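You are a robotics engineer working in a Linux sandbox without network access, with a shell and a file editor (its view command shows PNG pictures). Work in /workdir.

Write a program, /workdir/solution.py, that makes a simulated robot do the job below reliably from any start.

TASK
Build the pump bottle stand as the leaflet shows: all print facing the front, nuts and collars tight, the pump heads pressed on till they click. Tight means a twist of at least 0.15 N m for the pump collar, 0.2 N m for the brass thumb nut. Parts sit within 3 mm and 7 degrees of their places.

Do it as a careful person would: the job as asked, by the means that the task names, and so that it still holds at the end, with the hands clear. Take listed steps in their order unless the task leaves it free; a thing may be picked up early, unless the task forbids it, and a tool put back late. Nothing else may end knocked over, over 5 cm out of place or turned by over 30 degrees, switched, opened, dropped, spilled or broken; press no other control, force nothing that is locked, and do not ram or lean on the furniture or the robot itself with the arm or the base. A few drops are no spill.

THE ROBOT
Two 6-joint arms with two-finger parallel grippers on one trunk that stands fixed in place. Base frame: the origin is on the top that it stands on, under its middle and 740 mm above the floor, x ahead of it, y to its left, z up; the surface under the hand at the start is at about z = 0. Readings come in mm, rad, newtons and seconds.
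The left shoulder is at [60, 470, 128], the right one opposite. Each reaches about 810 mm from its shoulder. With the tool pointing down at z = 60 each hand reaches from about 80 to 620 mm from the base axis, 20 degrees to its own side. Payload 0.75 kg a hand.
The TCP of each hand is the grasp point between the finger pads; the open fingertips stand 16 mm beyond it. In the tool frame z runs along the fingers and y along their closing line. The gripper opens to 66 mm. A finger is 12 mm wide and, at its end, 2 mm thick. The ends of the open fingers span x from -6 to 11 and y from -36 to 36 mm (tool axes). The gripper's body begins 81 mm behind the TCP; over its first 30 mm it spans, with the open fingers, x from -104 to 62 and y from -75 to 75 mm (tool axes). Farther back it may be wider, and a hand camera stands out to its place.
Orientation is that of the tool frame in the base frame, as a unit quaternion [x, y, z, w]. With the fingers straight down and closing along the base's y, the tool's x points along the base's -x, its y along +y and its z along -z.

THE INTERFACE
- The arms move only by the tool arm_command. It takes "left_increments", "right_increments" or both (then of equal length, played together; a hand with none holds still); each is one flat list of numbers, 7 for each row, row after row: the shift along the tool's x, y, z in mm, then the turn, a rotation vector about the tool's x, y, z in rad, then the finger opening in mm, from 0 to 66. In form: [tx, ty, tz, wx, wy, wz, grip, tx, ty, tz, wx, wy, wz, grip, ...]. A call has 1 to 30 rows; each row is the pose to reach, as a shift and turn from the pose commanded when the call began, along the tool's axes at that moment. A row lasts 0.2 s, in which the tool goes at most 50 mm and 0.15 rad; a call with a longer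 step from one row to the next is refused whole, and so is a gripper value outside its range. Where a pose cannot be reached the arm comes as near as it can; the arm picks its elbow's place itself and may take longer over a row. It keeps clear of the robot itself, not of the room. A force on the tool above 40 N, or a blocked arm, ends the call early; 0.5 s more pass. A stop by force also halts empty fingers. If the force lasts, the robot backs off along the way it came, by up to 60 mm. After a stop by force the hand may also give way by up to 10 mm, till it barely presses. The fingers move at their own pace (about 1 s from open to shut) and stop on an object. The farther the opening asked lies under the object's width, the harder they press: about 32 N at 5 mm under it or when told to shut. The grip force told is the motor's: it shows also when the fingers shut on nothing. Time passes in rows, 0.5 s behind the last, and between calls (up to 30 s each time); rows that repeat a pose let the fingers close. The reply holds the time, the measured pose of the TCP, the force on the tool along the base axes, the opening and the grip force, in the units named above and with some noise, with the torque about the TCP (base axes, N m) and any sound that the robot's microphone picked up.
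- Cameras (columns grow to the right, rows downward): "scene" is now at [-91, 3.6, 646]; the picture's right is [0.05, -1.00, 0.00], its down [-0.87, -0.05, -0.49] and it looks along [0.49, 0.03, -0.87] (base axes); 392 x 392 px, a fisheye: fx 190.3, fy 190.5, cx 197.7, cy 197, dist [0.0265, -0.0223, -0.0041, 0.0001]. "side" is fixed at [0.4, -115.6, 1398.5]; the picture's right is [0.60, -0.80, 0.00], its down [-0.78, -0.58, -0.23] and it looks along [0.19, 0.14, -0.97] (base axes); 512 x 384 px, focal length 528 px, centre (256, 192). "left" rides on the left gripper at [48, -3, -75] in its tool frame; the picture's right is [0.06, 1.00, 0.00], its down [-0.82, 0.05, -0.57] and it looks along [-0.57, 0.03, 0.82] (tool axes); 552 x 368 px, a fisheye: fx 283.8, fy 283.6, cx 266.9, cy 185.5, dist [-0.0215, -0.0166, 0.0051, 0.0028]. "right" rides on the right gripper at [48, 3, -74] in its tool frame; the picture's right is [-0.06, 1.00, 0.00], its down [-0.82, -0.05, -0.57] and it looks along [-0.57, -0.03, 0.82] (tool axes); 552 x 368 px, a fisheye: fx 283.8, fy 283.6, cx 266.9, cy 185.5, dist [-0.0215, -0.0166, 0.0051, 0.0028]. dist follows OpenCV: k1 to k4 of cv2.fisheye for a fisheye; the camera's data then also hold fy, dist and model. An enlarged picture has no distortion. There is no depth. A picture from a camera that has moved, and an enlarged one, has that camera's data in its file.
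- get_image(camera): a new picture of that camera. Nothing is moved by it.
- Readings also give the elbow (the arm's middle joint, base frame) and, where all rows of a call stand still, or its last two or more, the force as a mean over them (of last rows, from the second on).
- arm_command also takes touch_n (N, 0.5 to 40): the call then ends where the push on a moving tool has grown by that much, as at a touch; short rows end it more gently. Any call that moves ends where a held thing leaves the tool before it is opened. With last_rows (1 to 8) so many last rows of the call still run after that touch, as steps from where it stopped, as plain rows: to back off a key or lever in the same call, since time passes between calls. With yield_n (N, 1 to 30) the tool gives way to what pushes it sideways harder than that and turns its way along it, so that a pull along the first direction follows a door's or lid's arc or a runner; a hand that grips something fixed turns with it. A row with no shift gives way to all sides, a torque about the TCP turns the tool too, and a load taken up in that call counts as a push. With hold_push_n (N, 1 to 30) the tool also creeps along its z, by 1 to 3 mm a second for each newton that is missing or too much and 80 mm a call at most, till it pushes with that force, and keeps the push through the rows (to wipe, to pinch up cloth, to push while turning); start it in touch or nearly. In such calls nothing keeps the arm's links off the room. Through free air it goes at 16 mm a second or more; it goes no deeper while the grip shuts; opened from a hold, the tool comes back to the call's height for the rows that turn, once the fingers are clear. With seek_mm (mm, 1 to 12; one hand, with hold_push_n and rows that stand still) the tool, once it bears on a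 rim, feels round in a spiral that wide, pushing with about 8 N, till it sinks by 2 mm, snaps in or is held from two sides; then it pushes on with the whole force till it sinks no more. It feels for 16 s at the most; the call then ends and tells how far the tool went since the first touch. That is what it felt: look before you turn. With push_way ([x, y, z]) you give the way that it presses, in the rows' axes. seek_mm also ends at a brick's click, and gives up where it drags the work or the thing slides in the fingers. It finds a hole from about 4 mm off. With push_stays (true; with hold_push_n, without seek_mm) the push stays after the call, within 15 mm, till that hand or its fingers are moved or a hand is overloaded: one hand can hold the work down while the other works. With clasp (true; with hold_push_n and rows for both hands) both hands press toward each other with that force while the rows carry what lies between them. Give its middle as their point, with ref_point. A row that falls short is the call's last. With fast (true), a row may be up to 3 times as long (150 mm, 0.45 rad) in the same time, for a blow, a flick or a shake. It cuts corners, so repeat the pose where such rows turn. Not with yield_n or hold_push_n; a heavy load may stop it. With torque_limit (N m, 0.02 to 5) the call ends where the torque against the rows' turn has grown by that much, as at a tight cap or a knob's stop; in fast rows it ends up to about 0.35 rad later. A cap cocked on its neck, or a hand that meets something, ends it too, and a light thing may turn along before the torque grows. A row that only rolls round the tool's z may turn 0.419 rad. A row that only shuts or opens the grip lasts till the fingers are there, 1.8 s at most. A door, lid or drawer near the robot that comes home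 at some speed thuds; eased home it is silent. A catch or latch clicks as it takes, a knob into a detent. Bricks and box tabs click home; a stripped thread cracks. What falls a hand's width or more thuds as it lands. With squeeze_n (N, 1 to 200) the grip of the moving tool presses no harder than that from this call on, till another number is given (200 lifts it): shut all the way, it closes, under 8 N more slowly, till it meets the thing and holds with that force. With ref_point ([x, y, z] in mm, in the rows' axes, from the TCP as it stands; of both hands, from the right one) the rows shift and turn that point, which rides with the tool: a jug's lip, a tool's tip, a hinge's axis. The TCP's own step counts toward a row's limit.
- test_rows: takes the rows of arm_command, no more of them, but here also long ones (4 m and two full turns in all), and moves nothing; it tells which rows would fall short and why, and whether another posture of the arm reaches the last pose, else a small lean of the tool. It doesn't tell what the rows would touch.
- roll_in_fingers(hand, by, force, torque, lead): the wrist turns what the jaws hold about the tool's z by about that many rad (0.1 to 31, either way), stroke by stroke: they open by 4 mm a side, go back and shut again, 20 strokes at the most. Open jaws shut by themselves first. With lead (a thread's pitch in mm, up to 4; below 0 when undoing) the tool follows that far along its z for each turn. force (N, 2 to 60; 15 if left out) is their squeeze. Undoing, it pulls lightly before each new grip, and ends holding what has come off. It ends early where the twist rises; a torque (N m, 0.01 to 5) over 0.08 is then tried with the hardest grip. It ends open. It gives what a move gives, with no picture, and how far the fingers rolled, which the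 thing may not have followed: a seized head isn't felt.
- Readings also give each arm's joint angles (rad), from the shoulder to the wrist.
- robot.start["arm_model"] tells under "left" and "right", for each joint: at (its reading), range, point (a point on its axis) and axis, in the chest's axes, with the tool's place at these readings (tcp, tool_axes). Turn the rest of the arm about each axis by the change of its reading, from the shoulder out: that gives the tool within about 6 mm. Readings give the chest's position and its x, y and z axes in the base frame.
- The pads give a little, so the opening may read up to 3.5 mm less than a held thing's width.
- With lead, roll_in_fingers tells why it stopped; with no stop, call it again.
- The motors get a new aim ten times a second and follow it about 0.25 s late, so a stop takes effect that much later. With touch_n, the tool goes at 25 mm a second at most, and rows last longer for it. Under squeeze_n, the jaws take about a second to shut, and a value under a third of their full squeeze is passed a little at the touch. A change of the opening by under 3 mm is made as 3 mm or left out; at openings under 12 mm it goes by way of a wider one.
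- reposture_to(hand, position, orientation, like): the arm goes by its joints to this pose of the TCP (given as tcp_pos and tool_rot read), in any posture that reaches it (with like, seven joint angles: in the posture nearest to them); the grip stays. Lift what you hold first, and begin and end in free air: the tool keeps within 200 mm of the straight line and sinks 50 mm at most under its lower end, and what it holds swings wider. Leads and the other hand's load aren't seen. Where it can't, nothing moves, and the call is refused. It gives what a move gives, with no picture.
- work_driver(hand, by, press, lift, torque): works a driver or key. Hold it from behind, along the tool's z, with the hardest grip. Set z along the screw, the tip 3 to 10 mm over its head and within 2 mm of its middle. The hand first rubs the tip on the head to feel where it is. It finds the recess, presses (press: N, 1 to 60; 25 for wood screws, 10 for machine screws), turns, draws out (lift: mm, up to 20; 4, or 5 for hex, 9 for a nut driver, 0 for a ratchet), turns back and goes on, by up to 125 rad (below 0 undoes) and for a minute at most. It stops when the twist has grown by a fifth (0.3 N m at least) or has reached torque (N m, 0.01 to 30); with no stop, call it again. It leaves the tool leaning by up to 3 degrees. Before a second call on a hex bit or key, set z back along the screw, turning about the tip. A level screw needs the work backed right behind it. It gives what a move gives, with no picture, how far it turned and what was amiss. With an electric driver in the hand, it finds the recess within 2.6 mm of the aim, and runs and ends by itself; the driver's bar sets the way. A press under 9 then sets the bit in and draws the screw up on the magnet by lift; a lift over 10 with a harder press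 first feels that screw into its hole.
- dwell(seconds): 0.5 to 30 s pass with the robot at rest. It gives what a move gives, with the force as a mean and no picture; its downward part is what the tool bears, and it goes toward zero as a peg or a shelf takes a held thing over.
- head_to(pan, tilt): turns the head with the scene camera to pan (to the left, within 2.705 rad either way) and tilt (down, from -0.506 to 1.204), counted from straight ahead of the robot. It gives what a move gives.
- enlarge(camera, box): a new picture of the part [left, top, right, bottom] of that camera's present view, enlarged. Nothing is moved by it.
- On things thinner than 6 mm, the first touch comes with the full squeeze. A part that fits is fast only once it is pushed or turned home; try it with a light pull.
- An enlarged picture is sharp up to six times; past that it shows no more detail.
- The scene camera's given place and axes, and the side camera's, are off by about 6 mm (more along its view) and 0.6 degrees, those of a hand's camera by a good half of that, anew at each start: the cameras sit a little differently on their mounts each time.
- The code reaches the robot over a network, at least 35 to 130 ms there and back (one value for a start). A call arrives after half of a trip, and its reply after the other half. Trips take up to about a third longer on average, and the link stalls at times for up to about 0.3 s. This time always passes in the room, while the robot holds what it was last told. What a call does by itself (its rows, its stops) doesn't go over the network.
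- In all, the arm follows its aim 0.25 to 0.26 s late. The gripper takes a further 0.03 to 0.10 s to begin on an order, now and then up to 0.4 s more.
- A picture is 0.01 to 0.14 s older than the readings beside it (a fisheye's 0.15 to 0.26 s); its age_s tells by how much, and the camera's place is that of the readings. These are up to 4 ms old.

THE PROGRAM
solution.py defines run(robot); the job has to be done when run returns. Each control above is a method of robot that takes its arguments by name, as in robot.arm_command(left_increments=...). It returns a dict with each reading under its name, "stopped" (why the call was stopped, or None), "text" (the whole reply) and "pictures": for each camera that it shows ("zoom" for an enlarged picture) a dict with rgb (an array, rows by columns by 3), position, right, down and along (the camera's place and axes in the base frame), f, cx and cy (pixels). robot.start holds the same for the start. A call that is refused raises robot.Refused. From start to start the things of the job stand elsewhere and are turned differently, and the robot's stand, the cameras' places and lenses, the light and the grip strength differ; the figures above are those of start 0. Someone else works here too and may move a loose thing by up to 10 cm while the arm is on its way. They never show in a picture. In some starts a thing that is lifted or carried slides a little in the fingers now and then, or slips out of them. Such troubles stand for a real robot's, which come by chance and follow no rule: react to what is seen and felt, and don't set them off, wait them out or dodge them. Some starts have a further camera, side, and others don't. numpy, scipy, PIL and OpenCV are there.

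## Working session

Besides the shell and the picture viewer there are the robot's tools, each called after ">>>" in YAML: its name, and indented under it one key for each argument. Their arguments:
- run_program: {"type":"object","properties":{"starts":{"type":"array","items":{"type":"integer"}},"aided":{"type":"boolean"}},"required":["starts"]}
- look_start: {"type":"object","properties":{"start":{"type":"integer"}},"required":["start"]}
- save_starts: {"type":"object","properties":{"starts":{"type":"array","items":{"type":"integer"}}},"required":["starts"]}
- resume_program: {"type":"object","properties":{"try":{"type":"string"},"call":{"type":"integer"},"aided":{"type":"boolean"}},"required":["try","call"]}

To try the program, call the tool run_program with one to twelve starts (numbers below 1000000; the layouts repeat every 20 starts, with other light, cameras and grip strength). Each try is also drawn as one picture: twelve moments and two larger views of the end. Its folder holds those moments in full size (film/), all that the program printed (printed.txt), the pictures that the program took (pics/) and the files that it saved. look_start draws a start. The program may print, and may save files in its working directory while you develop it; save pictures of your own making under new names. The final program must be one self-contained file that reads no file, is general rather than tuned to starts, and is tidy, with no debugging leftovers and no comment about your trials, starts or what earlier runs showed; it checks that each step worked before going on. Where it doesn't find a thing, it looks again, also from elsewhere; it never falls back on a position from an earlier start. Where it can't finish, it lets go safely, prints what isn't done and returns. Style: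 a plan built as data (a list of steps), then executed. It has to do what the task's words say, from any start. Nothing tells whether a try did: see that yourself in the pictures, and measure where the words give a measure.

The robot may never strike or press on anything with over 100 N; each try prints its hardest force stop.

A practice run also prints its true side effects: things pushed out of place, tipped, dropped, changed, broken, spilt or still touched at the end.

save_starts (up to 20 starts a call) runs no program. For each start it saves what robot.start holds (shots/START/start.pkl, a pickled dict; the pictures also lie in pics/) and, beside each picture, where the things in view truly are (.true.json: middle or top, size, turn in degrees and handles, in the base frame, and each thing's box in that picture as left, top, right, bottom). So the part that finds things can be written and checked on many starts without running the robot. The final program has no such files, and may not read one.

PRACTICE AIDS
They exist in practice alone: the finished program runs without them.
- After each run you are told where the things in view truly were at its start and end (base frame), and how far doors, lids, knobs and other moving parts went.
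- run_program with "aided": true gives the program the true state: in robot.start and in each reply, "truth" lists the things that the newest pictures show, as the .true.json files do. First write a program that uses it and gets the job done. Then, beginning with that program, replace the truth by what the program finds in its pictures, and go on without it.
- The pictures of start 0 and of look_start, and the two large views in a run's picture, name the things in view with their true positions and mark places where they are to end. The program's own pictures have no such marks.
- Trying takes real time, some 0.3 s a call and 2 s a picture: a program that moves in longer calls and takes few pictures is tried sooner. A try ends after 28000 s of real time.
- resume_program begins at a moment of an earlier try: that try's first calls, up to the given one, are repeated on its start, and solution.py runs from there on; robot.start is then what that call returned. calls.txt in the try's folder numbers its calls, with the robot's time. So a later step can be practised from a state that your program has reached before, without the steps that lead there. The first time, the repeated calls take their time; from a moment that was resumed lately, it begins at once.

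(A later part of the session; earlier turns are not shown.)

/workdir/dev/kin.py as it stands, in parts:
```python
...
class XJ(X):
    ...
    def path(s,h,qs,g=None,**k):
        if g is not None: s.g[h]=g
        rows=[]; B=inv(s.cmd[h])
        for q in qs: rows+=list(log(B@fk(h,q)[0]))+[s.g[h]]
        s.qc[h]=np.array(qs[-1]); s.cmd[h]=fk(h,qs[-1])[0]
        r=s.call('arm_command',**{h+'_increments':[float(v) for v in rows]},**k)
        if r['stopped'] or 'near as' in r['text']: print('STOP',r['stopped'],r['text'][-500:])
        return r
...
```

```bash
cd /workdir; cat src/p8*.py
```

```text
# ---------------------------------------------------------------- finding things

class Thing:
    """A thing whose pose is tracked: in the room, in a hand or on the stand."""

    def __init__(self, name, kind, belief, colour=None):
        self.name, self.kind, self.belief, self.colour = name, kind, belief, colour
        self.parent, self.base, self.pivot = None, None, None
        self.printed = None

    def put(self, T, doubt, parent=None, pivot=None):
        """Start anew from a pose in the parent's frame.

        The doubt gives the standard deviations of a shift (mm) and a turn (degrees) along and
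        about the axes of the pivot, which is the thing's own frame unless another is given.
        """
        self.parent, self.pivot = parent, T if pivot is None else pivot
        self.base = inv(self.pivot) @ T
        self.belief.reset(self, np.zeros(6))
        self.loosen(doubt)

    def loosen(self, doubt):
        """Allow that it has moved by about so much."""
        spin = DEG if self.kind.period else 0.0
        self.belief.fade(self, 1.0, np.multiply(doubt, [1, 1, 1, DEG, DEG, spin]))

    @property
    def local(self):
        return self.pivot @ twist(self.belief[self]) @ self.base

    @property
    def T(self):
        if isinstance(self.parent, Arm):
            return self.parent.tool @ self.local
        return self.parent.T @ self.local if self.parent else self.local

    @property
    def points(self):
        return apply(self.T, self.kind.shape.edges[:, :3])


class Eyes:
    """Takes pictures and draws from them what they tell about things and arms."""

    def __init__(self, robot, belief, things):
        self.robot, self.belief, self.things = robot, belief, things
        self.lenses = {name: View(picture) for name, picture in robot.start['pictures'].items()}
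        belief.reset('scene', [6, 6, 8] + [0.018] * 3)
        belief.reset('glance', np.zeros(6))

    def turn_head(self, pan, tilt):
        self.robot.head_to(pan=pan, tilt=tilt)
        self.lenses['scene'] = self.picture('scene')

    def picture(self, camera, points=None, arm=None):
        """A picture, enlarged to hold these points (camera frame) where that helps."""
        lens = self.lenses[camera]
        if points is not None:
            pixels = np.clip(lens.project(points), 0, lens.size)
            low, high = pixels.min(0), pixels.max(0)
            size = max((high - low).max() + 8, lens.size[0] / (4 if arm else 6))
            if size < 0.8 * lens.size[1]:
                corner = np.clip((low + high - size) / 2, 0, lens.size - size)
                box = [int(v) for v in np.r_[corner, np.floor(corner) + size]]
                reply = self.robot.enlarge(camera=camera, box=box)
                return View(reply['pictures']['zoom'], arm)
        return View(self.robot.get_image(camera=camera)['pictures'][camera], arm)

    def overview(self, middle, half):
        """The scene camera's picture of the room around a point."""
        points = np.array(middle) + half * circle(4)
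        to_camera = inv(self.camera(self.lenses['scene']))
        return self.picture('scene', apply(to_camera, points))

    def camera(self, view):
        if view.arm:
            return view.arm.true_pose(view.joints) @ view.arm.true_mount()
        return view.T @ twist(self.belief['scene'])

    def screens(self, view, thing):
        """The fingers and the other known things, as the view has them."""
        to_camera = inv(self.camera(view))
        found = [(other.kind.shape, to_camera @ other.T) for other in self.things
                 if other is not thing and other.base is not None]
        if view.arm:
            found.append((finger_solids(view.opening), inv(view.arm.true_mount())))
        return found

    def gauge_fingers(self, arm):
        """Learn from the finger ends where the camera sits on the hand."""
        shape = finger_edges(arm.opening)
        view = self.picture(arm.name, apply(inv(arm.mount), shape.edges[:, :3]), arm)
        fit = self.match(view, shape, lambda: inv(arm.true_mount()), arm.keys[3:], ())
        return self.accept(fit, 0.6)

    def shoot(self, arm, points, margin=5.0):
        """A hand's picture of these points in the room."""
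        arm.age_calibration(arm.q)
        points = apply(inv(arm.tool @ arm.true_mount()), points)
        around = margin * np.vstack([np.eye(3), -np.eye(3)])[:, None]
        return self.picture(arm.name, (points + around).reshape(-1, 3), arm)

    def look(self, arm, thing, *doubts, margin=8.0):
        """Measure a thing in a new picture of a hand; gives the view if it matched."""
        view = self.shoot(arm, thing.points, margin)
        return view if self.measure(view, thing, *doubts) else None

    def measure(self, view, thing, *doubts):
        """Match a thing near where it is believed to be, and keep the result if it is good.

        The doubts are ways in which it may have moved, the likeliest first.
        """
        best, cov = None, self.belief.cov
        for doubt in doubts or [np.zeros(6)]:
            self.belief.cov = cov.copy()
            thing.loosen(doubt)
            fit = self.try_fit(view, thing)
            if fit and fit.surprise < 6 and (best is None or fit.share > best.share + 0.06):
                best = fit
            if best and best.share > 0.88:
                break
        self.belief.cov = cov
        return self.accept(best, 0.55)

    def try_fit(self, view, thing):
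        arm = view.arm
        if arm and thing.parent is arm:
            keys, predict = [arm.keys[3], thing], lambda: inv(arm.true_mount()) @ thing.local
        else:
            keys = (arm.keys if arm else ['scene']) + [thing]
            keys += [thing.parent] * isinstance(thing.parent, Thing)
            predict = lambda: inv(self.camera(view)) @ thing.T
        return self.match(view, thing.kind.shape, predict, keys, self.screens(view, thing))

    def accept(self, fit, share):
        good = fit is not None and fit.share >= share
        if good:
            self.belief.mean, self.belief.cov = fit.mean, fit.cov
        return good

    def match(self, view, shape, nominal, keys, screens):
        belief = self.belief
        belief.reset('glance', [0.08 if view.arm else 0.8] * 3 + [0.001] * 3)

        def predict():
            return nominal() @ twist(belief['glance'])

        keys = keys + ['glance']
        seen, slopes = belief.slopes(predict, keys)
        points = view.samples(shape, seen, screens)[0]
        if len(points) < 15:
            return None
        points = apply(seen, points)
        scale = view.focal[0] / np.median(points[:, 2] if view.fisheye is None else norm(points))
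        fine = max(0.8, 0.14 * scale)
        start, step = self.rough(view, shape, seen, slopes @ belief.cov @ slopes.T, points, scale,
                                 screens)
        blurs = [*np.geomspace(max(2.5 * fine, 1.5 * step), fine, 4), fine]
        return belief.fit(predict, keys, lambda T, blur: view.pull(shape, T, blur, screens),
                          start, blurs)

    @staticmethod
    def rough(view, shape, seen, cov, points, scale, screens):
        """The best pose on a grid over the most uncertain shifts and turn, and its step (px)."""
        middle = points.mean(0)
        at_middle = np.hstack([np.eye(3), np.cross(np.eye(3), middle).T])
        shift_cov = at_middle @ cov @ at_middle.T
        to_pixels = (view.project(middle + 0.01 * np.eye(3)) - view.project(middle)).T / 0.01
        pixel_cov = to_pixels @ shift_cov @ to_pixels.T
        reach = 3.5 * math.sqrt(np.linalg.eigvalsh(pixel_cov)[-1])
        spins, axes = np.linalg.eigh(cov[3:, 3:])
        swing, lever = 2.5 * math.sqrt(spins[-1]), scale * norm(points - middle).max()
        if max(reach, swing * lever) < 4:
            return seen, 0.0
        step = max(1.5, reach / 25)
        line = np.arange(-int(reach / step), int(reach / step) + 1) * step
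        offsets = grid(line, line)
        weighted = offsets @ np.linalg.inv(pixel_cov)
        distance = (weighted * offsets).sum(1)
        shifts = (weighted @ to_pixels @ shift_cov)[distance < 13]
        count = min(10, int(swing * lever / (2 * step)))
        best, best_score = seen, -1.0
        for angle in np.arange(-count, count + 1) * swing / max(count, 1):
            turned = flat(*middle) @ turn(angle * axes[:, -1]) @ flat(*-middle) @ seen
            scores = view.sweep(shape, turned, shifts, math.ceil(step), screens)
            scores -= 0.004 * (distance[distance < 13] + angle ** 2 / spins[-1])
            if scores.max() > best_score:
                best, best_score = flat(*shifts[scores.argmax()]) @ turned, scores.max()
        return best, step

    def candidates(self, view, thing, rest):
        """Scored poses on the table at which the thing, resting in the pose rest, may be seen."""
        kind, to_camera = thing.kind, inv(self.camera(view))
        places = grid(np.arange(70, 530, 3), np.arange(-600, 600, 3), [0])
        middles = apply(to_camera, places + apply(rest, kind.core.mean(0)))
        places = places[view.inside(view.project(middles)) & (middles[:, 2] > 0)]
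        period = kind.period if tilt_of(rest) < 0.1 else 2 * math.pi
        size = norm(apply(rest, kind.shape.edges[:, :3])[:, :2]).max()
        found = []
        for yaw in np.linspace(0, period, max(1, round(period * size / 6)), endpoint=False):
            T = flat(yaw=yaw) @ rest
            near = places
            for part in np.array_split(apply(T, kind.core), 2):
                share = view.shows(thing.colour, apply(to_camera, near[:, None] + part)).mean(1)
                near = near[share > 0.55]
            cells = np.floor(near / 120) @ [1, 100, 0]
            for cell in np.unique(cells):
                spots = near[cells == cell]
                middle = spots.mean(0)
                scores = view.sweep(kind.shape, to_camera @ flat(*middle) @ T,
                                    (spots - middle) @ to_camera[:3, :3].T, 2)
                for i in np.argsort(-scores)[:12]:
                    found.append((scores[i], view, flat(*spots[i]) @ T))
        return found

    def find(self, views, thing, rests, doubt):
        """Search the views for a thing where they show no other known thing."""
        thing.base, core = None, thing.kind.core
        found = [c for view in views for rest in rests for c in self.candidates(view, thing, rest)]
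        tried, best = [], None
        for score, view, T in sorted(found, key=lambda c: -c[0]):
            points = apply(T, core)
            if any(norm(points - other).max() < 20 for other in tried):
                continue
            if self.covered(view, thing, points, 3.0).mean() > 0.4:
                continue
            tried.append(points)
            thing.put(T, doubt)
            fit = self.try_fit(view, thing)
            if fit and fit.surprise < 6:
                colour = view.shows(thing.colour, apply(fit.seen, core)).mean()
                worth = fit.share + 0.3 * colour + 0.5 * score
                if colour > 0.5 and (best is None or worth > best[0]):
                    best = worth, view, T
            if len(tried) == 5:
                break
        if best:
            thing.put(best[2], doubt)
            if self.measure(best[1], thing):
                return best[1]
        thing.base = None
        return None

    def covered(self, view, thing, points, margin):
        """Which points in the room the view has inside or behind something else."""
        points = apply(inv(self.camera(view)), points)
        hidden = ~view.inside(view.project(points))
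        for shape, T in self.screens(view, thing):
            hidden |= shape.hides(inv(T)[:3, 3], apply(inv(T), points), margin)
        return hidden

    def read_print(self, view, thing):
        """Note which sides of a thing show lettering in the view, and which are blank."""
        camera = self.camera(view)
        for side in range(len(thing.printed)):
            T = thing.T @ flat(yaw=side * thing.kind.period)
            points = apply(T, thing.kind.lettering)
            hidden = self.covered(view, thing, points[:, ::8].reshape(-1, 3), 1.0)
            seen = ~hidden.reshape(len(points), -1).any(1)
            if seen.mean() > 0.6 and unit(camera[:3, 3] - points.mean((0, 1))) @ T[:3, 1] < -0.12:
                grain = np.percentile(view.grain(apply(inv(camera), points[seen])), 85)
                print('   print', thing.name, side, round(float(grain), 3), round(yaw_of(T) / DEG))
                thing.printed[side] += np.clip(grain / 0.025 - 1, -1, 1) * (1 if view.arm else 0.4)
```

```bash
cd /workdir; cat src/p9*.py; cat dev/drive.py dev/ov.py
```

```text
# ---------------------------------------------------------------- how each part is handled

def grip(height, yaw, lean=0, x=0.0):
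    """A tool pose in a part's frame, with the finger ends at that height (angles in degrees)."""
    return downward(x, 0, height, yaw * DEG, lean * DEG) @ flat(z=-FINGER_END)


Handling = namedtuple('Handling', 'store seat entry top width same grips ahead')
Handling.__doc__ = """The height at which a part is stored, its seat (y, z) on the stand, the height
over the seat at which it begins to go in, its own top, its width between the fingers, the turn
that makes no difference to the job, its grips with the best first, and how far the hand goes
past the seat to see it."""

ANY_TURN, NO_TURN = 15 * DEG, 360 * DEG
HANDLING = {
    SIGN: Handling(TRAY_FLOOR, (SLOT_Y, 8), 8, 26, 46, NO_TURN,
                   [grip(13, 90, 15), grip(13, 90, 25)], 0),
    BOTTLE: Handling(TRAY_FLOOR, (0, 8), 14, 122, 24, NO_TURN,
                     [grip(104, yaw) for yaw in (90, 115, 65)], 0),
    BAR: Handling(15, (0, 108), 22, 5, 38, 180 * DEG, [grip(-1.5, 180), grip(-1.5, 180, 12)], 0),
    THUMB_NUT: Handling(TRAY_FLOOR, (0, 113), 11, 22, 25, ANY_TURN, [grip(6, -90)], 28),
    PUMP_BODY: Handling(RACK_TOP, (0, 130), 100, 32, 13, ANY_TURN, [grip(6, -90, 10)], 0),
    PUMP_COLLAR: Handling(TRAY_FLOOR, (0, 117), 46, 17, 32, ANY_TURN, [grip(4, -90)], 28),
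    PUMP_HEAD: Handling(TRAY_FLOOR, (0, 151), 12, 25, 25, NO_TURN,
                        [grip(11, -90, lean) for lean in (0, -8, -14)], 28)}

def level(side, yaw, height=0.0, tilt=0.0):
    """A doubt about a thing that stands on something."""
    return [side, side, height, tilt, tilt, yaw]


FOUND, NUDGED, SHOVED = level(3, 4, 0.3, 0.1), level(1, 1), level(8, 8)
JUST_GRIPPED = [1.2, 0.4, 1.2, 0.7, 1.5, 1.5]
SLIDES = ([0.4, 0.1, 0.4, 0.2, 0.5, 0.5], [2, 0.3, 2, 0.5, 2, 12], [2, 0.3, 2, 0.5, 12, 2],
          [5, 0.5, 6, 2, 4, 4])
TABLE_VIEWS = [((300, 0, 0), 200), ((330, 300, 0), 210), ((330, -300, 0), 210)]
WORK_X, WORK_Y, WORK_YAW, TURNING_X = 245.0, 8.0, 160 * DEG, 285.0


class Lost(Trouble):
    """A thing is not where it was believed to be."""


class Builder:
    """Carries out the steps of the plan."""

    def __init__(self, robot, plan):
        self.robot, self.plan, self.belief = robot, plan, Belief()
        self.arms = {name: Arm(name, self.belief, robot) for name in MOUNTS}
        self.parts = {step.name: Thing(step.name, step.kind, self.belief, step.colour)
                      for step in plan}
        self.stand = self.parts['stand']
        self.rack = Thing('rack', RACK, self.belief)
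        self.things = [*self.parts.values(), self.rack]
        self.eyes = Eyes(robot, self.belief, self.things)

    def of_kind(self, kind):
        return [part for part in self.parts.values() if part.kind is kind]

    # ------------------------------------------------------------ getting about

    def ceiling(self):
        """A height that clears everything on the table."""
        tops = [thing.points[:, 2].max() for thing in self.parts.values()
                if thing.base is not None and not isinstance(thing.parent, Arm)]
        return max([STUD_TOP + 15] + tops) + 18

    def cruise(self, arm, T, **options):
        """Go up, across over everything, and down to T."""
        height = self.ceiling()
        if arm.lowest(arm.tool)[2] < height - 8:
            arm.travel(arm.raised(arm.tool, height), pace=15)
        above = arm.raised(T, height)
        if not arm.aim_known:
            arm.restore_aim(arm.q - arm.droop(arm.q))
        arm.travel(above, T, **options)

    def park(self, arm):
        T = downward(250, 600 * arm.side, 280)
        if norm(arm.tool[:3, 3] - T[:3, 3]) > 40:
            self.cruise(arm, T)

    def clearance(self, T, opening, but):
        """How far the gripper at T stays from the other things."""
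        points = apply(T, gripper_points(opening))
        gaps = [points[:, 2].min()]
        for thing in self.things:
            if thing is not but and thing.base is not None:
                local = apply(inv(thing.T), points)
                gaps += [(local @ planes[:, :3].T + planes[:, 3]).max(1).min()
                         for planes in thing.kind.shape.solids]
        return min(gaps)

    # ------------------------------------------------------------ finding

    def survey(self):
        """Clear the view and find all parts."""
        for arm in self.arms.values():
            arm.restore_aim(arm.joints_for(downward(250, 600 * arm.side, 280)))
        self.eyes.turn_head(0.0, 1.0)
        views = [self.eyes.overview(*where) for where in TABLE_VIEWS]
        for kind in (STAND, BOTTLE, BAR, SIGN, PUMP_BODY, THUMB_NUT, PUMP_HEAD, PUMP_COLLAR):
            for part in self.of_kind(kind):
                height = HANDLING[kind].store if kind is not STAND else 0
                view = self.eyes.find(views, part, [flat(z=height)], FOUND)
                if view and kind.lettering is not None:
                    part.printed = np.zeros(round(2 * math.pi / kind.period))
                    self.eyes.read_print(view, part)
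        self.stand.put(flat(*self.stand.T[:2, 3], 0, yaw_of(self.stand.T)), level(10, 2))
        pumps = np.array([p.T[:2, 3] for p in self.of_kind(PUMP_BODY) if p.base is not None])
        if len(pumps) > 1:
            along = np.linalg.svd(pumps - pumps.mean(0))[2][0]
            self.rack.put(flat(*pumps.mean(0), 0, math.atan2(along[1], along[0])), level(0, 0))

    def calibrate(self, arm):
        """Look at the stand from several sides, which shows the arm's errors."""
        middle, seen = self.stand.T[:3, 3], 0
        heading = math.atan2(*(middle - arm.shoulder)[1::-1])
        for i, (swing, z, lean) in enumerate(((35, 200, 0), (-35, 200, 0), (-105, 190, 0),
                                              (-15, 180, 20), (85, 180, 10))):
            T = downward(*middle[:2], z, heading + arm.side * swing * DEG, lean * DEG)
            T = arm.within_reach(flat(*(30 * unit(arm.shoulder - middle))[:2]) @ T @ flat(40))
            self.cruise(arm, T, grip=66, rest=2)
            if i == 0:
                self.eyes.gauge_fingers(arm)
            seen += self.eyes.look(arm, self.stand) is not None
        if seen < 4:
            raise Lost('the stand is not seen')

    # ------------------------------------------------------------ the stand

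    def set_up(self, step):
        """Walk the stand, post by post, to where both arms reach all of it."""
        for arm in self.arms.values():
            self.calibrate(arm)
            self.park(arm)
        left = self.parts['locking bar'].T[1, 3] - 140
        right = max(pump.T[1, 3] for pump in self.of_kind(PUMP_BODY)) + 55
        goal = flat(WORK_X, np.clip(WORK_Y, right + 100, left - 90), 0, WORK_YAW)
        posts = np.array([-POST_X * X, POST_X * X])
        for _ in range(16):
            T, aim = self.stand.T, goal
            swing = wrap(WORK_YAW - yaw_of(T))
            if abs(swing) > 25 * DEG:
                stride = (35 + 25 * abs(T[0, 0])) * DEG
                yaw = yaw_of(T) + np.clip(swing, -stride, stride)
                across = min(1, 1.5 * abs(math.sin(yaw)))
                aim = flat(TURNING_X, across * (left + right) / 2, 0, yaw)
            off = norm(apply(aim, posts) - apply(T, posts))
            print('   stand', T[:2, 3], yaw_of(T) / DEG, off)
            if aim is goal and off.max() < 10:
                return
            self.drag_post(posts[off.argmax()], apply(aim, posts[off.argmax()]))
        raise Trouble('the stand does not get to its place')

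    def drag_post(self, post, place):
        """Pull one post to a place, along the jaws' line; the stand swings about its other end."""
        stand, start = self.stand, apply(self.stand.T, post)
        arm, other = sorted(self.arms.values(), key=lambda a: max(
            norm(point - a.shoulder) for point in (start, place)))
        facing = np.cross(place - start, Z)
        facing *= np.sign(facing @ (X + unit(start - arm.shoulder)))
        hold = grip(46, math.atan2(facing[1], facing[0]) / DEG) @ flat(-3)

        def over(point, height=0.0):
            return arm.within_reach(flat(*point[:2], height) @ hold)

        self.park(other)
        self.cruise(arm, over(start, 105), grip=44, rest=2)
        self.see_stand(arm)
        start = apply(stand.T, post)
        arm.travel(over(start, 60), over(start), pace=12)
        arm.settle(over(start), side=1.5, height=5, angle=3 * DEG)
        arm.set_grip(0)
        if arm.opening < 5:
            raise Lost('the grip on a post failed')
        arm.travel(over(place, 8), pace=10, free=False)
        for _ in range(3):
            if norm((over(place) - arm.tool)[:2, 3]) > 4:
                arm.play([arm.aim + 0.8 * (arm.joints_to_reach(over(place)) - arm.q)] * 2)
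        end = place + (arm.tool - over(place))[:3, 3] * [1, 1, 0]
        print('   drag', start, place, end, 'strain', arm.strain(), arm.force)
        arm.travel(over(end), free=False)
        arm.set_grip(44)
        tail = apply(stand.T, -1.1 * post)
        for point in np.linspace(start, end, 20):
            ahead = unit(point - tail)
            tail = point - 2.1 * POST_X * ahead
        yaw = math.atan2(*(ahead * np.sign(post[0]))[1::-1])
        stand.put(flat(*end[:2], 0, yaw) @ flat(*-post), level(8, 4))
        arm.travel(over(end, 115), pace=15, rest=2)
        self.see_stand(arm)

    def see_stand(self, arm):
        if not self.eyes.look(arm, self.stand, NUDGED, SHOVED):
            raise Lost('the stand is not seen')

    # ------------------------------------------------------------ picking up

    def seat(self, step):
        """Where a part belongs, in the stand's frame."""
        return flat(step.x, *HANDLING[step.kind].seat)

    def choose_grip(self, arm, part, step):
        """A turn of the part's frame and a grip that suit both its place and its seat."""
        how, choices = HANDLING[part.kind], []
        seat = self.stand.T @ self.seat(step)
        front = 0 if part.printed is None else part.printed.argmax() * part.kind.period
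        for rank, hold in enumerate(how.grips):
            for angle in front + np.arange(0, 2 * math.pi - 0.01, how.same):
                T = part.T @ flat(yaw=angle) @ hold
                if all(arm.can_reach(flat(z=z) @ P) for P in (T, seat @ hold) for z in (0, 30)):
                    room = min(self.clearance(flat(z=z) @ T, how.width + 12, part) for z in (0, 20))
                    roll = abs(arm.joints_for(T)[5])
                    choices.append((rank + 0.3 * roll + max(0, 5 - room), angle, rank))
        if not choices:
            raise Trouble(f'the {part.name} is out of reach')
        _, angle, rank = min(choices)
        return flat(yaw=angle), how.grips[rank]

    def pick(self, arm, part, step):
        how = HANDLING[part.kind]
        for _ in range(5):
            spin, hold = self.choose_grip(arm, part, step)
            clear = how.top - apply(hold, FINGER_END * Z)[2]
            T = arm.within_reach(flat(z=clear + 40) @ part.T @ spin @ hold @ flat(18))
            self.cruise(arm, T, grip=min(66, how.width + 20), rest=2)
            view = self.eyes.look(arm, part, NUDGED, SHOVED, margin=15)
            if not view:
                raise Lost(f'the {part.name} is not seen')
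            if part.printed is None:
                break
            front, before = part.printed.argmax(), part.printed.max()
            self.eyes.read_print(view, part)
            if part.printed[front] > before + 0.3:
                break
            part.printed[front] = min(part.printed[front], before - 0.5)
        else:
            raise Lost(f'no label is seen on the {part.name}')

        def over(height):
            return flat(z=height) @ part.T @ spin @ hold

        arm.travel(over(clear + 8), pace=12, rest=2, grip=how.width + 12)
        if not self.eyes.look(arm, part, level(0.5, 0.5), SHOVED):
            raise Lost(f'the {part.name} is not seen')
        arm.settle(over(clear + 8), side=1.2, height=4, angle=1.5 * DEG)
        arm.travel(over(0), pace=8)
        arm.settle(over(0), side=1.5, height=1.2, angle=1.5 * DEG)
        arm.set_grip(0)
        if not -4.5 < arm.opening - how.width < 2:
            arm.set_grip(how.width + 12)
            raise Lost(f'the grip on the {part.name} failed')
        local = inv(arm.tool) @ part.T @ spin
        part.put(flat(y=-apply(local, apply(hold, FINGER_END * Z))[1]) @ local, JUST_GRIPPED, arm,
                 flat(z=10))
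        arm.held = part
        arm.travel(arm.within_reach(flat(z=how.entry + 12) @ arm.tool), pace=8, rest=2)
        self.check_held(arm)

    def check_held(self, arm):
        """Measure how the part sits in the fingers."""
        part = arm.held
        if (arm.opening < HANDLING[part.kind].width - 6
                or not self.eyes.look(arm, part, *SLIDES, margin=10)):
            raise Lost(f'the {part.name} is not in the fingers')

    # ------------------------------------------------------------ putting in

    def guides(self, step):
        """The things on the stand that the part goes onto."""
        below = {PUMP_BODY: BOTTLE, PUMP_COLLAR: PUMP_BODY, PUMP_HEAD: PUMP_BODY}.get(step.kind)
        return [self.parts[other.name] for other in self.plan
                if other.kind is below and other.x == step.x]

    def goal(self, step):
        """Where the part's seat is in the room, centred on the thing under it."""
        T = self.stand.T @ self.seat(step)
        for guide in self.guides(step):
            T[:2, 3] = apply(guide.T, [0, 0, HANDLING[guide.kind].top])[:2]
        return T

    def see_seat(self, arm, step):
        """Measure the stand around the seat."""
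        how = HANDLING[step.kind]
        reach = 130 if step.kind is BAR else 45
        points = apply(self.stand.T @ self.seat(step), reach * circle(8) * [1, 45 / reach, 1])
        view = self.eyes.shoot(arm, points)
        self.stand.loosen(level(0.3, 0.1))
        things = [self.stand] + (self.of_kind(BOTTLE) if step.kind is BAR else self.guides(step))
        if not any([self.eyes.measure(view, thing) for thing in things]):
            raise Lost('the stand is not seen')

    def put_in(self, arm, part, step):
        how = HANDLING[part.kind]

        def over(height):
            return flat(z=height) @ self.goal(step) @ inv(part.local)

        self.cruise(arm, arm.within_reach(over(how.entry + 22) @ flat(-how.ahead)), rest=2)
        self.check_held(arm)
        self.see_seat(arm, step)
        for attempt in range(6):
            arm.travel(arm.within_reach(over(how.entry + 7)), pace=8, rest=2)
            self.check_held(arm)
            self.see_seat(arm, step)
            foot = part.local[:3, 3]
            arm.settle(over(how.entry + 6), foot, height=3)
            arm.travel(over(-2), pace=4, rest=2, free=False)
            gap = part.T[2, 3] - self.goal(step)[2, 3]
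            print('   gap', attempt, gap, (inv(self.goal(step)) @ part.T)[:3, 3])
            if gap < 0.4 * how.entry:
                return
        raise Trouble(f'the {part.name} does not go in')

    def let_go(self, arm, part, step):
        how = HANDLING[part.kind]
        arm.set_grip(min(66, arm.opening + 12))
        arm.held = None
        part.put(self.seat(step), level(1, 2, 2, 1.5), self.stand)
        arm.travel(arm.within_reach(flat(z=how.top + 5) @ arm.tool if how.top < 50 else flat(z=35) @ arm.tool), pace=8, rest=2)
        ok = self.eyes.look(arm, part)
        off = inv(self.seat(step)) @ part.local
        print('   seated', ok is not None, off[:3, 3], tilt_of(off) / DEG, yaw_of(off) / DEG)

    def place(self, step):
        arm, part = self.arms[step.hand], self.parts[step.name]
        self.park(self.arms["right" if step.hand == "left" else "left"])
        self.pick(arm, part, step)
        self.put_in(arm, part, step)
        self.let_go(arm, part, step)


# ---------------------------------------------------------------- the plan

Step = namedtuple('Step', 'action name kind colour hand x')
PRODUCTS = [('shampoo', 'green', -PITCH), ('conditioner', 'purple', 0.0),
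            ('body wash', 'orange', PITCH)]

PLAN = [
    Step(Builder.set_up, 'stand', STAND, 'black', None, 0.0),
    *[Step(Builder.place, f'{name} sign', SIGN, colour, 'left', x) for name, colour, x in PRODUCTS],
    *[Step(Builder.place, f'{name} bottle', BOTTLE, colour, 'left', x)
      for name, colour, x in PRODUCTS],
    Step(Builder.place, 'locking bar', BAR, 'black', 'left', 0.0),
    *[Step(Builder.place, f'{name} thumb nut', THUMB_NUT, 'brass', 'right', x)
      for name, x in (('left', -POST_X), ('right', POST_X))],
    *[Step(Builder.place, f'{name} pump body', PUMP_BODY, 'white', 'right', x)
      for name, _, x in PRODUCTS],
    *[Step(Builder.place, f'{name} pump collar', PUMP_COLLAR, 'steel', 'right', x)
      for name, _, x in PRODUCTS],
    *[Step(Builder.place, f'{name} pump head', PUMP_HEAD, 'black', 'right', x)
      for name, _, x in PRODUCTS]]
"""dev driver: runs the plan with logging, overlays and checkpoints"""
import sys; sys.path.insert(0,'/workdir/dev')
import lib,io,traceback,json
from lib import *
class Robo:
    def __init__(s,robot,n=0): s._r=robot; s.start=robot.start; s.Refused=robot.Refused; s.n=n; s.t=0
    def __getattr__(s,name):
        def f(**k):
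            r=getattr(s._r,name)(**k); s.n+=1; s.t=r.get('time_s',s.t)
            txt=r['text']
            if r.get('stopped') or name in('roll_in_fingers',) or any(x in k for x in('seek_mm','hold_push_n','torque_limit')) or 'near as' in txt or 'sound' in txt.lower() or 'hear' in txt.lower():
                keep=[l for l in txt.split('\n') if not l.startswith(('left_','right_','chest','head ','time_s'))]
                print(f'   [{s.n}] {name} stopped={r.get("stopped")}:',' | '.join(keep)[:400])
            return r
        return f
STATE=dict(robot=None,fits=[],k=0)
_match=Eyes.match; _measure=Eyes.measure; _settle=Arm.settle; _grip=Arm.set_grip
def match(self,view,shape,nominal,keys,screens):
    before=nominal(); fit=_match(self,view,shape,nominal,keys,screens); STATE['fits'].append((view,shape,screens,fit,before)); return fit
def measure(self,view,thing,*doubts):
    STATE['fits']=[]; ok=_measure(self,view,thing,*doubts); F=[f for f in STATE['fits'] if f[3]]; n=STATE['robot'].n
    if not F: print(f'   [{n}] see {thing.name}: hidden'); return ok
    view,shape,screens,fit,before=([f for f in F if f[3].mean is self.belief.mean] or [max(F,key=lambda f:f[3].share)])[0]
    d=inv(before)@fit.seen
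    if view.arm or not ok or STATE.get('all'):
        print(f'   [{n}] see {thing.name}{" (held)" if isinstance(thing.parent,Arm) else ""}: {"ok" if ok else "FAIL"} {"/".join("%.2f"%f[3].share for f in F)} s{fit.surprise:.1f} d={d[:3,3].round(1)} {(untwist(d)[3:]/DEG).round(1)}')
        os.makedirs('ov',exist_ok=True); STATE['k']+=1
        cv2.imwrite(f'ov/{n:04d}_{STATE["k"]:03d}.jpg',draw(view,shape,fit.seen,screens),[cv2.IMWRITE_JPEG_QUALITY,90])
    return ok
def settle(self,T,point=(0,0,0),**k):
    n=STATE['robot'].n; m0=apply(T,point)-apply(self.tool,point); r=_settle(self,T,point,**k); m=apply(T,point)-apply(self.tool,point)
    print(f'   [{n}] settle {r} {STATE["robot"].n-n} calls miss {m0.round(1)} -> {m.round(1)} {norm(untwist(inv(T)@self.tool)[3:])/DEG:.1f}deg strain {self.strain():.1f}'); return r
def set_grip(self,o,**k):
    r=_grip(self,o,**k); print(f'   [{STATE["robot"].n}] grip {o:.0f} -> {self.opening:.1f} force {self.reply[self.name+"_grip_force"]}'); return r
Eyes.match=match; Eyes.measure=measure; Arm.settle=settle; Arm.set_grip=set_grip
def named():
    d={k:v for k,v in vars(lib).items() if isinstance(v,Kind)}; d['PLAN']=PLAN; return d
class P(pickle.Pickler):
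    def persistent_id(s,o):
        if isinstance(o,Robo): return 'robot'
        if isinstance(o,Kind) or o is PLAN: return [k for k,v in named().items() if v is o][0]
class U(pickle.Unpickler):
    def persistent_load(s,i): return STATE['robot'] if i=='robot' else named()[i]
def checkpoint(b,i):
    os.makedirs('ck',exist_ok=True)
    for v in b.eyes.lenses.values(): v._maps={}
    with open(f'ck/{i}.pkl','wb') as f: P(f).dump((b,b.robot.n))
def resume(robot,run,i):
    quiet(); run=os.path.basename(glob.glob(f'/workdir/runs/{run}*')[0])
    R=STATE['robot']=Robo(robot); b,R.n=U(open(f'/workdir/runs/{run}/ck/{i}.pkl','rb')).load(); return b
def quiet():
    f=open('log.txt','w',buffering=1); sys.stdout=f
def begin(robot):
    quiet()
    R=STATE['robot']=Robo(robot); b=Builder(R,PLAN); b.survey()
    print('survey',[(t.name,t.T[:2,3].round().tolist()) if t.base is not None else (t.name,None) for t in b.things if t.base is None or t.kind is STAND]); return b
def steps(b,first,last,do=None):
    for i in range(first,last):
        s=PLAN[i]; checkpoint(b,i); print(f'== {i} {s.name} call {b.robot.n} t={b.robot.t:.0f}')
        try: (do or (lambda s:s.action(b,s)))(s)
        except Exception as e: print('!!',repr(e),[(f.name,f.lineno) for f in traceback.extract_tb(e.__traceback__) if 'src' in f.filename]); return
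    checkpoint(b,last); print(f'== end call {b.robot.n} t={b.robot.t:.0f}')
import sys; sys.path.insert(0,'/workdir/dev')
from lib import *
run=glob.glob(f'/workdir/runs/{sys.argv[1]}*')[0]; cols=int(sys.argv[2]); w=int(sys.argv[3]); ims=[]
for a in sys.argv[4:]:
    lo,hi=(map(int,a.split('-')) if '-' in a else (int(a),int(a)))
    for f in sorted(glob.glob(run+'/ov/*')):
        n=int(os.path.basename(f)[:4])
        if lo<=n<=hi:
            im=cv2.imread(f); h,ww=im.shape[:2]; s=max(h,ww); im=np.pad(im,((0,s-h),(0,s-ww),(0,0))); cv2.putText(im,str(n),(5,30),0,1,(0,255,255),2); ims.append(im)
tile(ims,cols,w); print(len(ims))
```

View /workdir/pics/t2.png

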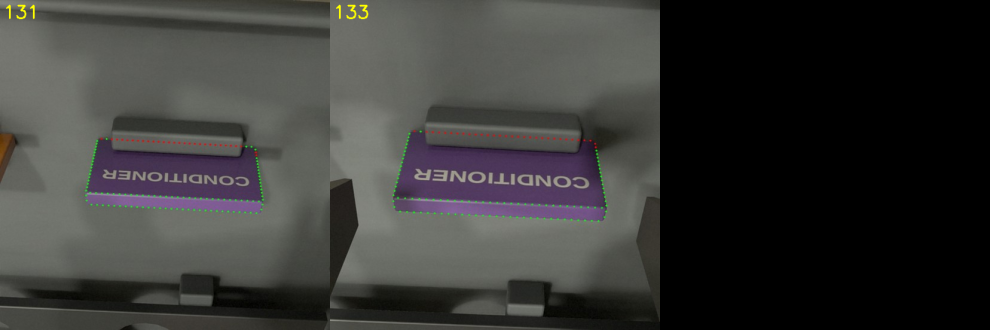

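```bash
cd /workdir; ls runs; tail -n 32 runs/019_start103/log.txt; echo; cat runs/019_start108/log.txt | head -80; cat dev/lib.py
```

```text
002_start2
003_start2
004_start2
005_start3
005_start7
006_start14
007_start14
008_start2
009_start2
009_start25
010_start12
011_start13
012_start3
013_start100
013_start101
013_start102
013_start103
013_start104
013_start105
013_start106
013_start107
013_start108
013_start109
014_start103
015_start103
016_start103
017_start103
018_start103
019_start103
019_start108
   [94] settle True 0 calls miss [0.5 0.1 1.2] -> [0.5 0.1 1.2] 0.3deg strain 0.8
   [95] grip 0 -> 9.7 force 31.2
   drag [133.08  57.87   0.  ] [134.12  48.36   0.  ] [134.24  48.23   0.  ] strain 15.626329439029464 [-7.   4.  -3.6]
   [101] grip 44 -> 43.7 force 0.0
   [103] see stand: ok 0.94 s0.6 d=[ 0.  -0.1  0.1] [-0.   0.1 -0. ]
   stand [244.97   7.92] 159.95995649736616 [0.17 0.01]
== 1 shampoo sign call 103 t=240
   [105] see shampoo sign: ok 0.79/0.79 s3.0 d=[-0.1  4.7  0.5] [ 0.1 -0.1  0. ]
   print shampoo sign 1 0.526 -92
   [107] see shampoo sign: ok 0.77/0.77 s0.8 d=[ 0.1  0.4 -0.1] [ 0.  -0.1 -0. ]
   [107] settle True 0 calls miss [-0.3  0.5 -0.2] -> [-0.3  0.5 -0.2] 0.2deg strain 0.2
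   [108] settle True 0 calls miss [-0.4  0.4 -1. ] -> [-0.4  0.4 -1. ] 0.3deg strain 0.7
   [109] grip 0 -> 44.9 force 30.7
   [111] see shampoo sign (held): ok 0.97 s1.0 d=[-0.1 -0.1 -0.4] [ 0.  -0.4 -0.5]
   [114] see shampoo sign (held): ok 0.98 s1.1 d=[-0.   0.1 -0.2] [-0.5  0.1  0. ]
   [115] see stand: ok 0.93 s1.5 d=[-0.6 -0.2 -0.2] [ 0.1  0.1 -0.1]
   [117] see shampoo sign (held): ok 0.97 s2.6 d=[ 0.  -0.4 -0.2] [-1.4  0.1  0.1]
   [118] see stand: ok 0.95 s2.1 d=[ 0.3 -0.1 -0.2] [-0.1  0.1 -0.2]
   [118] settle True 6 calls miss [ 0.2  0.4 -0.7] -> [-0.1  0.6  3. ] 0.3deg strain 3.9
   gap 0 -0.7579992266977413 [ 0.16  0.36 -0.76]
   [126] grip 57 -> 57.0 force 0.1
   [128] see shampoo sign: ok 0.97 s2.7 d=[-0.1 -1.5  0.1] [-3.3 -0.2  0.2]
   seated True [-0.09 -1.45  0.12] 3.291767220599908 0.19439352184468234
== 2 conditioner sign call 128 t=272
   [131] see conditioner sign: ok 0.79/0.79 s3.8 d=[1.2 2.7 1.7] [ 0.3 -0.1  0.6]
   print conditioner sign 1 0.396 -92
   [133] see conditioner sign: ok 0.77/0.77 s2.0 d=[ 0.2  0.1 -0.6] [ 0.1 -0.1  0.1]
   [133] settle True 1 calls miss [1.3 0.2 1.5] -> [ 0.8 -0.1  2.1] 0.4deg strain 2.3
   [135] settle False 2 calls miss [ -0.   -0.3 -16.4] -> [  2.5  -3.  -21.7] 1.4deg strain 16.6
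   [138] grip 0 -> 0.0 force 21.8
   [139] grip 58 -> 57.6 force 0.0
!! Lost('the grip on the conditioner sign failed') [('place', 331), ('pick', 255)]

   print shampoo bottle 0 0.006 21
   print shampoo bottle 3 0.007 -69
   print conditioner bottle 2 0.006 -124
   print conditioner bottle 3 0.078 -34
   print body wash bottle 0 0.005 1
   print body wash bottle 3 0.077 -89
   print shampoo sign 1 0.11 -89
   print conditioner sign 1 0.078 -91
   print body wash sign 1 0.059 -90
survey [('stand', [311.0, 15.0])]
== 0 stand call 7 t=6
   [10] see stand: ok 0.99 s3.7 d=[-12.7  -6.8   9.2] [-1.7 -3.3  2.1]
   [12] see stand: ok 0.99 s4.5 d=[-3.8  6.8  1.3] [0.4 0.4 0.1]
   [14] see stand: ok 0.90 s5.3 d=[-1.9  4.8  1.4] [0.6 0.1 0.1]
   [16] see stand: FAIL 0.97 s7.6 d=[-6.  -1.9  0. ] [0.3 1.4 0.4]
   [19] see stand: ok 0.68 s3.4 d=[ 0.8 -1.5 -2.4] [-0.7 -0.2 -0.2]
   [23] see stand: ok 0.99 s2.9 d=[ 9.9 -2.1  2.6] [-0.6 -0.7  4.6]
   [25] see stand: ok 0.90 s4.0 d=[-4.8 -1.8  1.7] [-0.2  0.3 -0.1]
   [27] see stand: ok 0.95 s2.8 d=[ 0.4 -3.2  0.4] [-0.4 -0.1  0.2]
   [29] see stand: ok 0.82 s3.3 d=[-0.9 -1.8  0.7] [-0.4 -0.4  0.1]
   [32] see stand: ok 0.97 s1.7 d=[0.7 0.  0.5] [-0.   0.1  0.1]
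   stand [339.04  13.9 ] -145.19308212236967 [117.82 124.79]
   [35] see stand: ok 0.95 s2.0 d=[0.3 2.1 0.4] [-0.1  0.1  0.2]
   [36] settle True 0 calls miss [ 0.4 -0.1 -0.3] -> [ 0.4 -0.1 -0.3] 0.2deg strain 0.4
   [37] grip 0 -> 9.9 force 26.0
   drag [243.45 -55.77   0.  ] [174.12  51.16   0.  ] [175.95  51.26   0.  ] strain 16.55517348338783 [ 3.  -5.2 -9.1]
   [41] grip 44 -> 43.7 force 0.0
   [43] see stand: ok 0.93 s1.3 d=[ 3.   1.2 -0.1] [-0.2 -0.1  0.2]
   stand [290.4   63.28] -172.89095235548294 [108.07   2.61]
   [46] see stand: ok 0.41/0.98 s3.0 d=[ -2.4 -11.1  -1.8] [-0.2 -0.1 -0.2]
   [47] settle True 2 calls miss [-1.4 -2.1  5.3] -> [-0.  -1.4  2.7] 0.5deg strain 5.7
   [50] grip 0 -> 9.9 force 25.8
   drag [408.11  88.13   0.  ] [395.88 -29.55   0.  ] [392.12 -30.77   0.  ] strain 28.631838234112564 [-16.6  20.6  -7. ]
   [55] grip 44 -> 43.7 force 0.0
   [57] see stand: ok 0.95 s2.0 d=[ 4.3 -1.4 -1.1] [-0.2  0.   1.2]
   stand [276.8   12.29] 160.8954771944484 [32.97 31.28]
   [60] see stand: ok 0.95 s3.9 d=[-1.8  5.   0.3] [ 0.1 -0.2 -0. ]
   [61] settle True 0 calls miss [0.3 1.1 3.7] -> [0.3 1.1 3.7] 0.6deg strain 1.8
   [62] grip 0 -> 9.9 force 26.3
   drag [387.19 -29.84   0.  ] [355.88 -32.36   0.  ] [351.3  -30.52   0.  ] strain 25.938247113162067 [ 11.5   9.3 -13.9]
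   [68] grip 44 -> 43.7 force 0.1
   [70] see stand: ok 0.97 s0.7 d=[ 1.   1.4 -0.2] [-0. -0.  1.]
   stand [240.62  12.93] 158.80746353639987 [5.87 8.04]
== 1 shampoo sign call 70 t=177
   [73] see shampoo sign: FAIL 0.48/0.97 s6.8 d=[ -0.3 -18.3   6. ] [ 0.1 -0.2 -2.3]
!! Lost('the shampoo sign is not seen') [('place', 331), ('pick', 232)]
"""dev: load the source sections into one namespace"""
import glob,os,pickle,sys,time
for _f in sorted(glob.glob('/workdir/src/p*.py')):
    exec(compile(open(_f).read(),_f,'exec'),globals())
np.set_printoptions(precision=2,suppress=True,linewidth=200)
def load(run):
    L=pickle.load(open(f'/workdir/runs/{run}/log.pkl','rb')); out=[]; last=None; tr={}
    for idx,(n,k,r) in enumerate(L):
        if 'left_tcp_pos' in r: last=r
        for t in r.get('truth',[]): tr=dict(tr,**{t['name']:t})
        if n in('get_image','enlarge') and r.get('pictures'): out.append(dict(idx=idx,hand=k['camera'],tag=k.get('tag'),pic=list(r['pictures'].values())[0],r=last,truth=tr,zoom=n=='enlarge'))
    return out
def draw(view,shape,seen,screens=(),sc=1,im=None,gam=.75,col=None):
    if im is None: im=cv2.resize((255*(view.rgb[:,:,::-1]/255.)**gam).astype(np.uint8),None,fx=sc,fy=sc,interpolation=cv2.INTER_CUBIC)
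    pts,uv,m,tone=view.samples(shape,seen,screens)
    if not len(uv): return im
    off,st=view.crossings(uv,m,3,tone); w=(st*np.exp(-.5*(off/.8)**2)).sum(1)
    for p,k in zip(uv,w): cv2.circle(im,tuple(np.round(((p+.5)*sc-.5)*16).astype(int)),16,col or((0,255,0) if k>.2 else (0,0,255)),-1,cv2.LINE_AA,4)
    return im
def tile(ims,cols,w,out='/workdir/pics/t.png'):
    ims=[cv2.resize(i,(w,round(w*i.shape[0]/i.shape[1])),interpolation=cv2.INTER_AREA) for i in ims]; h=max(i.shape[0] for i in ims)
    ims=[np.pad(i,((0,h-i.shape[0]),(0,0),(0,0))) for i in ims]; ims+=[0*ims[0]]*(-len(ims)%cols)
    cv2.imwrite(out,np.vstack([np.hstack(ims[i:i+cols]) for i in range(0,len(ims),cols)]))
def readT(r,h): return pose(Rotation.from_quat(r[h+'_tool_rot']).as_matrix(),r[h+'_tcp_pos'])
def bundle(make,d,free,items,blurs=(3,2,1.2,.8),verbose=True,sig=3.):
    """items: dicts with view, seen, prior(6 sd, object frame), arg, screens; fits the dims in free"""
    d=dict(d); d0=dict(d)
    for it in items: it.setdefault('seen0',it['seen'])
    for b in blurs:
      for rep in range(2):
        k=len(free); H=np.diag([(sig if abs(d0[n])>1 else .3)**-2 for n in free]+[0.]*6*len(items)); g=np.zeros(len(H)); g[:k]=-np.diag(H)[:k]*[d[n]-d0[n] for n in free]; sh=[]
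        for i,it in enumerate(items):
            v,T=it['view'],it['seen']; S=make(d,it.get('arg')); pts,uv,m,tone=v.samples(S,T,it.get('screens',()))
            sl=slice(k+6*i,k+6*i+6); L=np.diag(np.array(it['prior'],float)**-2); H[sl,sl]+=L; g[sl]-=L@untwist(inv(it['seen0'])@T)
            if len(uv)<8: sh.append(0); continue
            bb=b*it.get('scale',1); off,st=v.crossings(uv,m,round(2+1.6*bb),tone); vote=st*np.exp(-.5*(off/bb)**2); tot=vote.sum(1)+1e-9; w=tot/(tot+.25); sh.append((w>.45).mean()); gap=(vote*off).sum(1)/tot; w=w/bb**2
            J=np.zeros((len(uv),len(H)))
            for j in range(6): J[:,k+6*i+j]=((v.project(apply(T@twist(np.eye(6)[j]*1e-4),pts))-uv)*m).sum(1)/1e-4
            eye=inv(T)[:3,3]
            for j,n in enumerate(free):
                p2=make(dict(d,**{n:d[n]+1e-4}),it.get('arg')).outline(eye)[0]; D=norm(pts[:,None]-p2[None]); near=D.argmin(1); ok=D.min(1)<.02
                J[:,j]=ok*((v.project(apply(T,p2[near]))-uv)*m).sum(1)/1e-4
            H+=J.T@(J*w[:,None]); g+=J.T@(w*gap)
        x=np.linalg.solve(H,g)
        for j,n in enumerate(free): d[n]+=x[j]
        for i,it in enumerate(items): it['seen']=it['seen']@twist(x[k+6*i:k+6*i+6])
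    if verbose: sd=np.sqrt(np.diag(np.linalg.inv(H))); print(' '.join(f'{n}={d[n]:.2f}±{sd[j]:.2f}' for j,n in enumerate(free)),'| share',np.round(sh,2))
    return d
```

```bash
cd /workdir; sed -n 128,142p runs/019_start103/calls.txt | cut -c1-260; cat > solution.py <<'EOF'
import sys; sys.path.insert(0,'/workdir/dev')
from drive import *
def run(robot):
    print(robot.start['text'])
    for c in ('scene','left'): robot.get_image(camera=c)
EOF
```

```text
128 272.3 s enlarge
129 275.0 s arm_command
130 280.0 s arm_command
131 280.1 s enlarge
132 282.2 s arm_command
133 282.2 s enlarge
134 283.5 s arm_command
135 284.3 s arm_command
136 285.1 s arm_command
137 285.9 s arm_command
138 287.6 s arm_command
139 290.3 s arm_command
```

>>> resume_program:
  try: "019_start103"
  call: 135

```text
start 103: the program ran to its end; ended at 284 s after 2 calls; force stops 0; side effects: none; picture: runs/020_start103/film.png
truly, at the start (base frame, mm): bottle stand middle [258.0, 15.0, 62.0], turned -86.0 degrees; shampoo bottle middle [383.0, 330.0, 65.0], turned -91.0 degrees; shampoo sign middle [207.0, 263.0, 17.0], turned -91.0 degrees; pump body middle [390.0, -200.0, 72.0], turned -90.0 degrees; conditioner bottle middle [382.0, 246.0, 65.0], turned -91.0 degrees; conditioner sign middle [209.0, 403.0, 17.0], turned -91.0 degrees; pump body middle [390.0, -270.0, 72.0], turned -90.0 degrees; body wash bottle middle [385.0, 414.0, 65.0], turned -91.0 degrees; body wash sign middle [208.0, 333.0, 17.0], turned -91.0 degrees; pump body middle [390.0, -340.0, 72.0], turned -90.0 degrees; locking bar middle [283.0, 332.0, 18.0], turned -91.0 degrees; pump collar middle [255.0, -200.0, 13.0], turned -90.0 degrees; pump head middle [314.0, -200.0, 17.0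], turned -90.0 degrees; pump collar middle [255.0, -270.0, 13.0], turned -90.0 degrees; pump head middle [314.0, -270.0, 17.0], turned -90.0 degrees; pump collar middle [255.0, -340.0, 13.0], turned -90.0 degrees
truly, at the end (base frame, mm): bottle stand middle [249.0, 10.0, 62.0], turned 161.0 degrees; shampoo bottle middle [383.0, 330.0, 65.0], turned -91.0 degrees; shampoo sign middle [320.0, 26.0, 21.0], turned 161.0 degrees; pump body middle [390.0, -200.0, 72.0], turned -90.0 degrees; conditioner bottle middle [382.0, 246.0, 65.0], turned -91.0 degrees; conditioner sign middle [209.0, 403.0, 17.0], turned -91.0 degrees; pump body middle [390.0, -270.0, 72.0], turned -90.0 degrees; body wash bottle middle [385.0, 414.0, 65.0], turned -91.0 degrees; body wash sign middle [208.0, 333.0, 17.0], turned -91.0 degrees; pump body middle [390.0, -340.0, 72.0], turned -90.0 degrees; locking bar middle [283.0, 332.0, 18.0], turned -91.0 degrees; pump collar middle [255.0, -200.0, 13.0], turned -90.0 degrees; pump head middle [314.0, -200.0, 17.0], turned -90.0 degrees; pump collar middle [255.0, -270.0, 13.0], turned -90.0 degrees; pump head middle [314.0, -270.0, 17.0], turned -90.0 degrees; pump collar middle [255.0, -340.0, 13.0], turned -90.0 degrees
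time_s: 284.3
left_tcp_pos: [202.7, 403.2, 48.3]
left_tool_rot: [0.003, 0.994, -0.01, 0.112]
left_wrist_force: [-2.4, 1.0, 7.7]
left_wrist_torque: [0.19, 0.36, 0.04]
left_grip_width: 58.0
left_grip_force: 0.1
left_joint angles: [0.569, -0.665, 0.0, 2.789, -0.141, 0.822, 0.648]
left_elbow: [-56.2, 543.9, 400.8]
left hand out of reach, approached as far as the arm can: row 1 (row 1: the arm would meet the robot's body; short by 4.0 mm and 0.0 rad)
right_tcp_pos: [255.6, -600.8, 283.9]
right_tool_rot: [-0.006, 0.999, -0.014, 0.029]
right_wrist_force: [0.8, -0.8, 0.2]
right_wrist_torque: [-0.03, 0.01, -0.03]
right_grip_width: 43.7
right_grip_force: 0.0
right_joint angles: [-0.597, -0.433, 0.0, 1.808, 0.009, 1.702, -0.607]
right_elbow: [1.0, -430.0, 424.9]
left joints allow a turn about the tool's z of: [0.698, 0.0]
chest position: [0.1, -0.3, 128.1]
chest axes: [[1.0, 0.0, 0.0], [0.0, 1.0, 0.0], [0.0, 0.0, 1.0]]
head pan, tilt: [0.0, 0.998]
```

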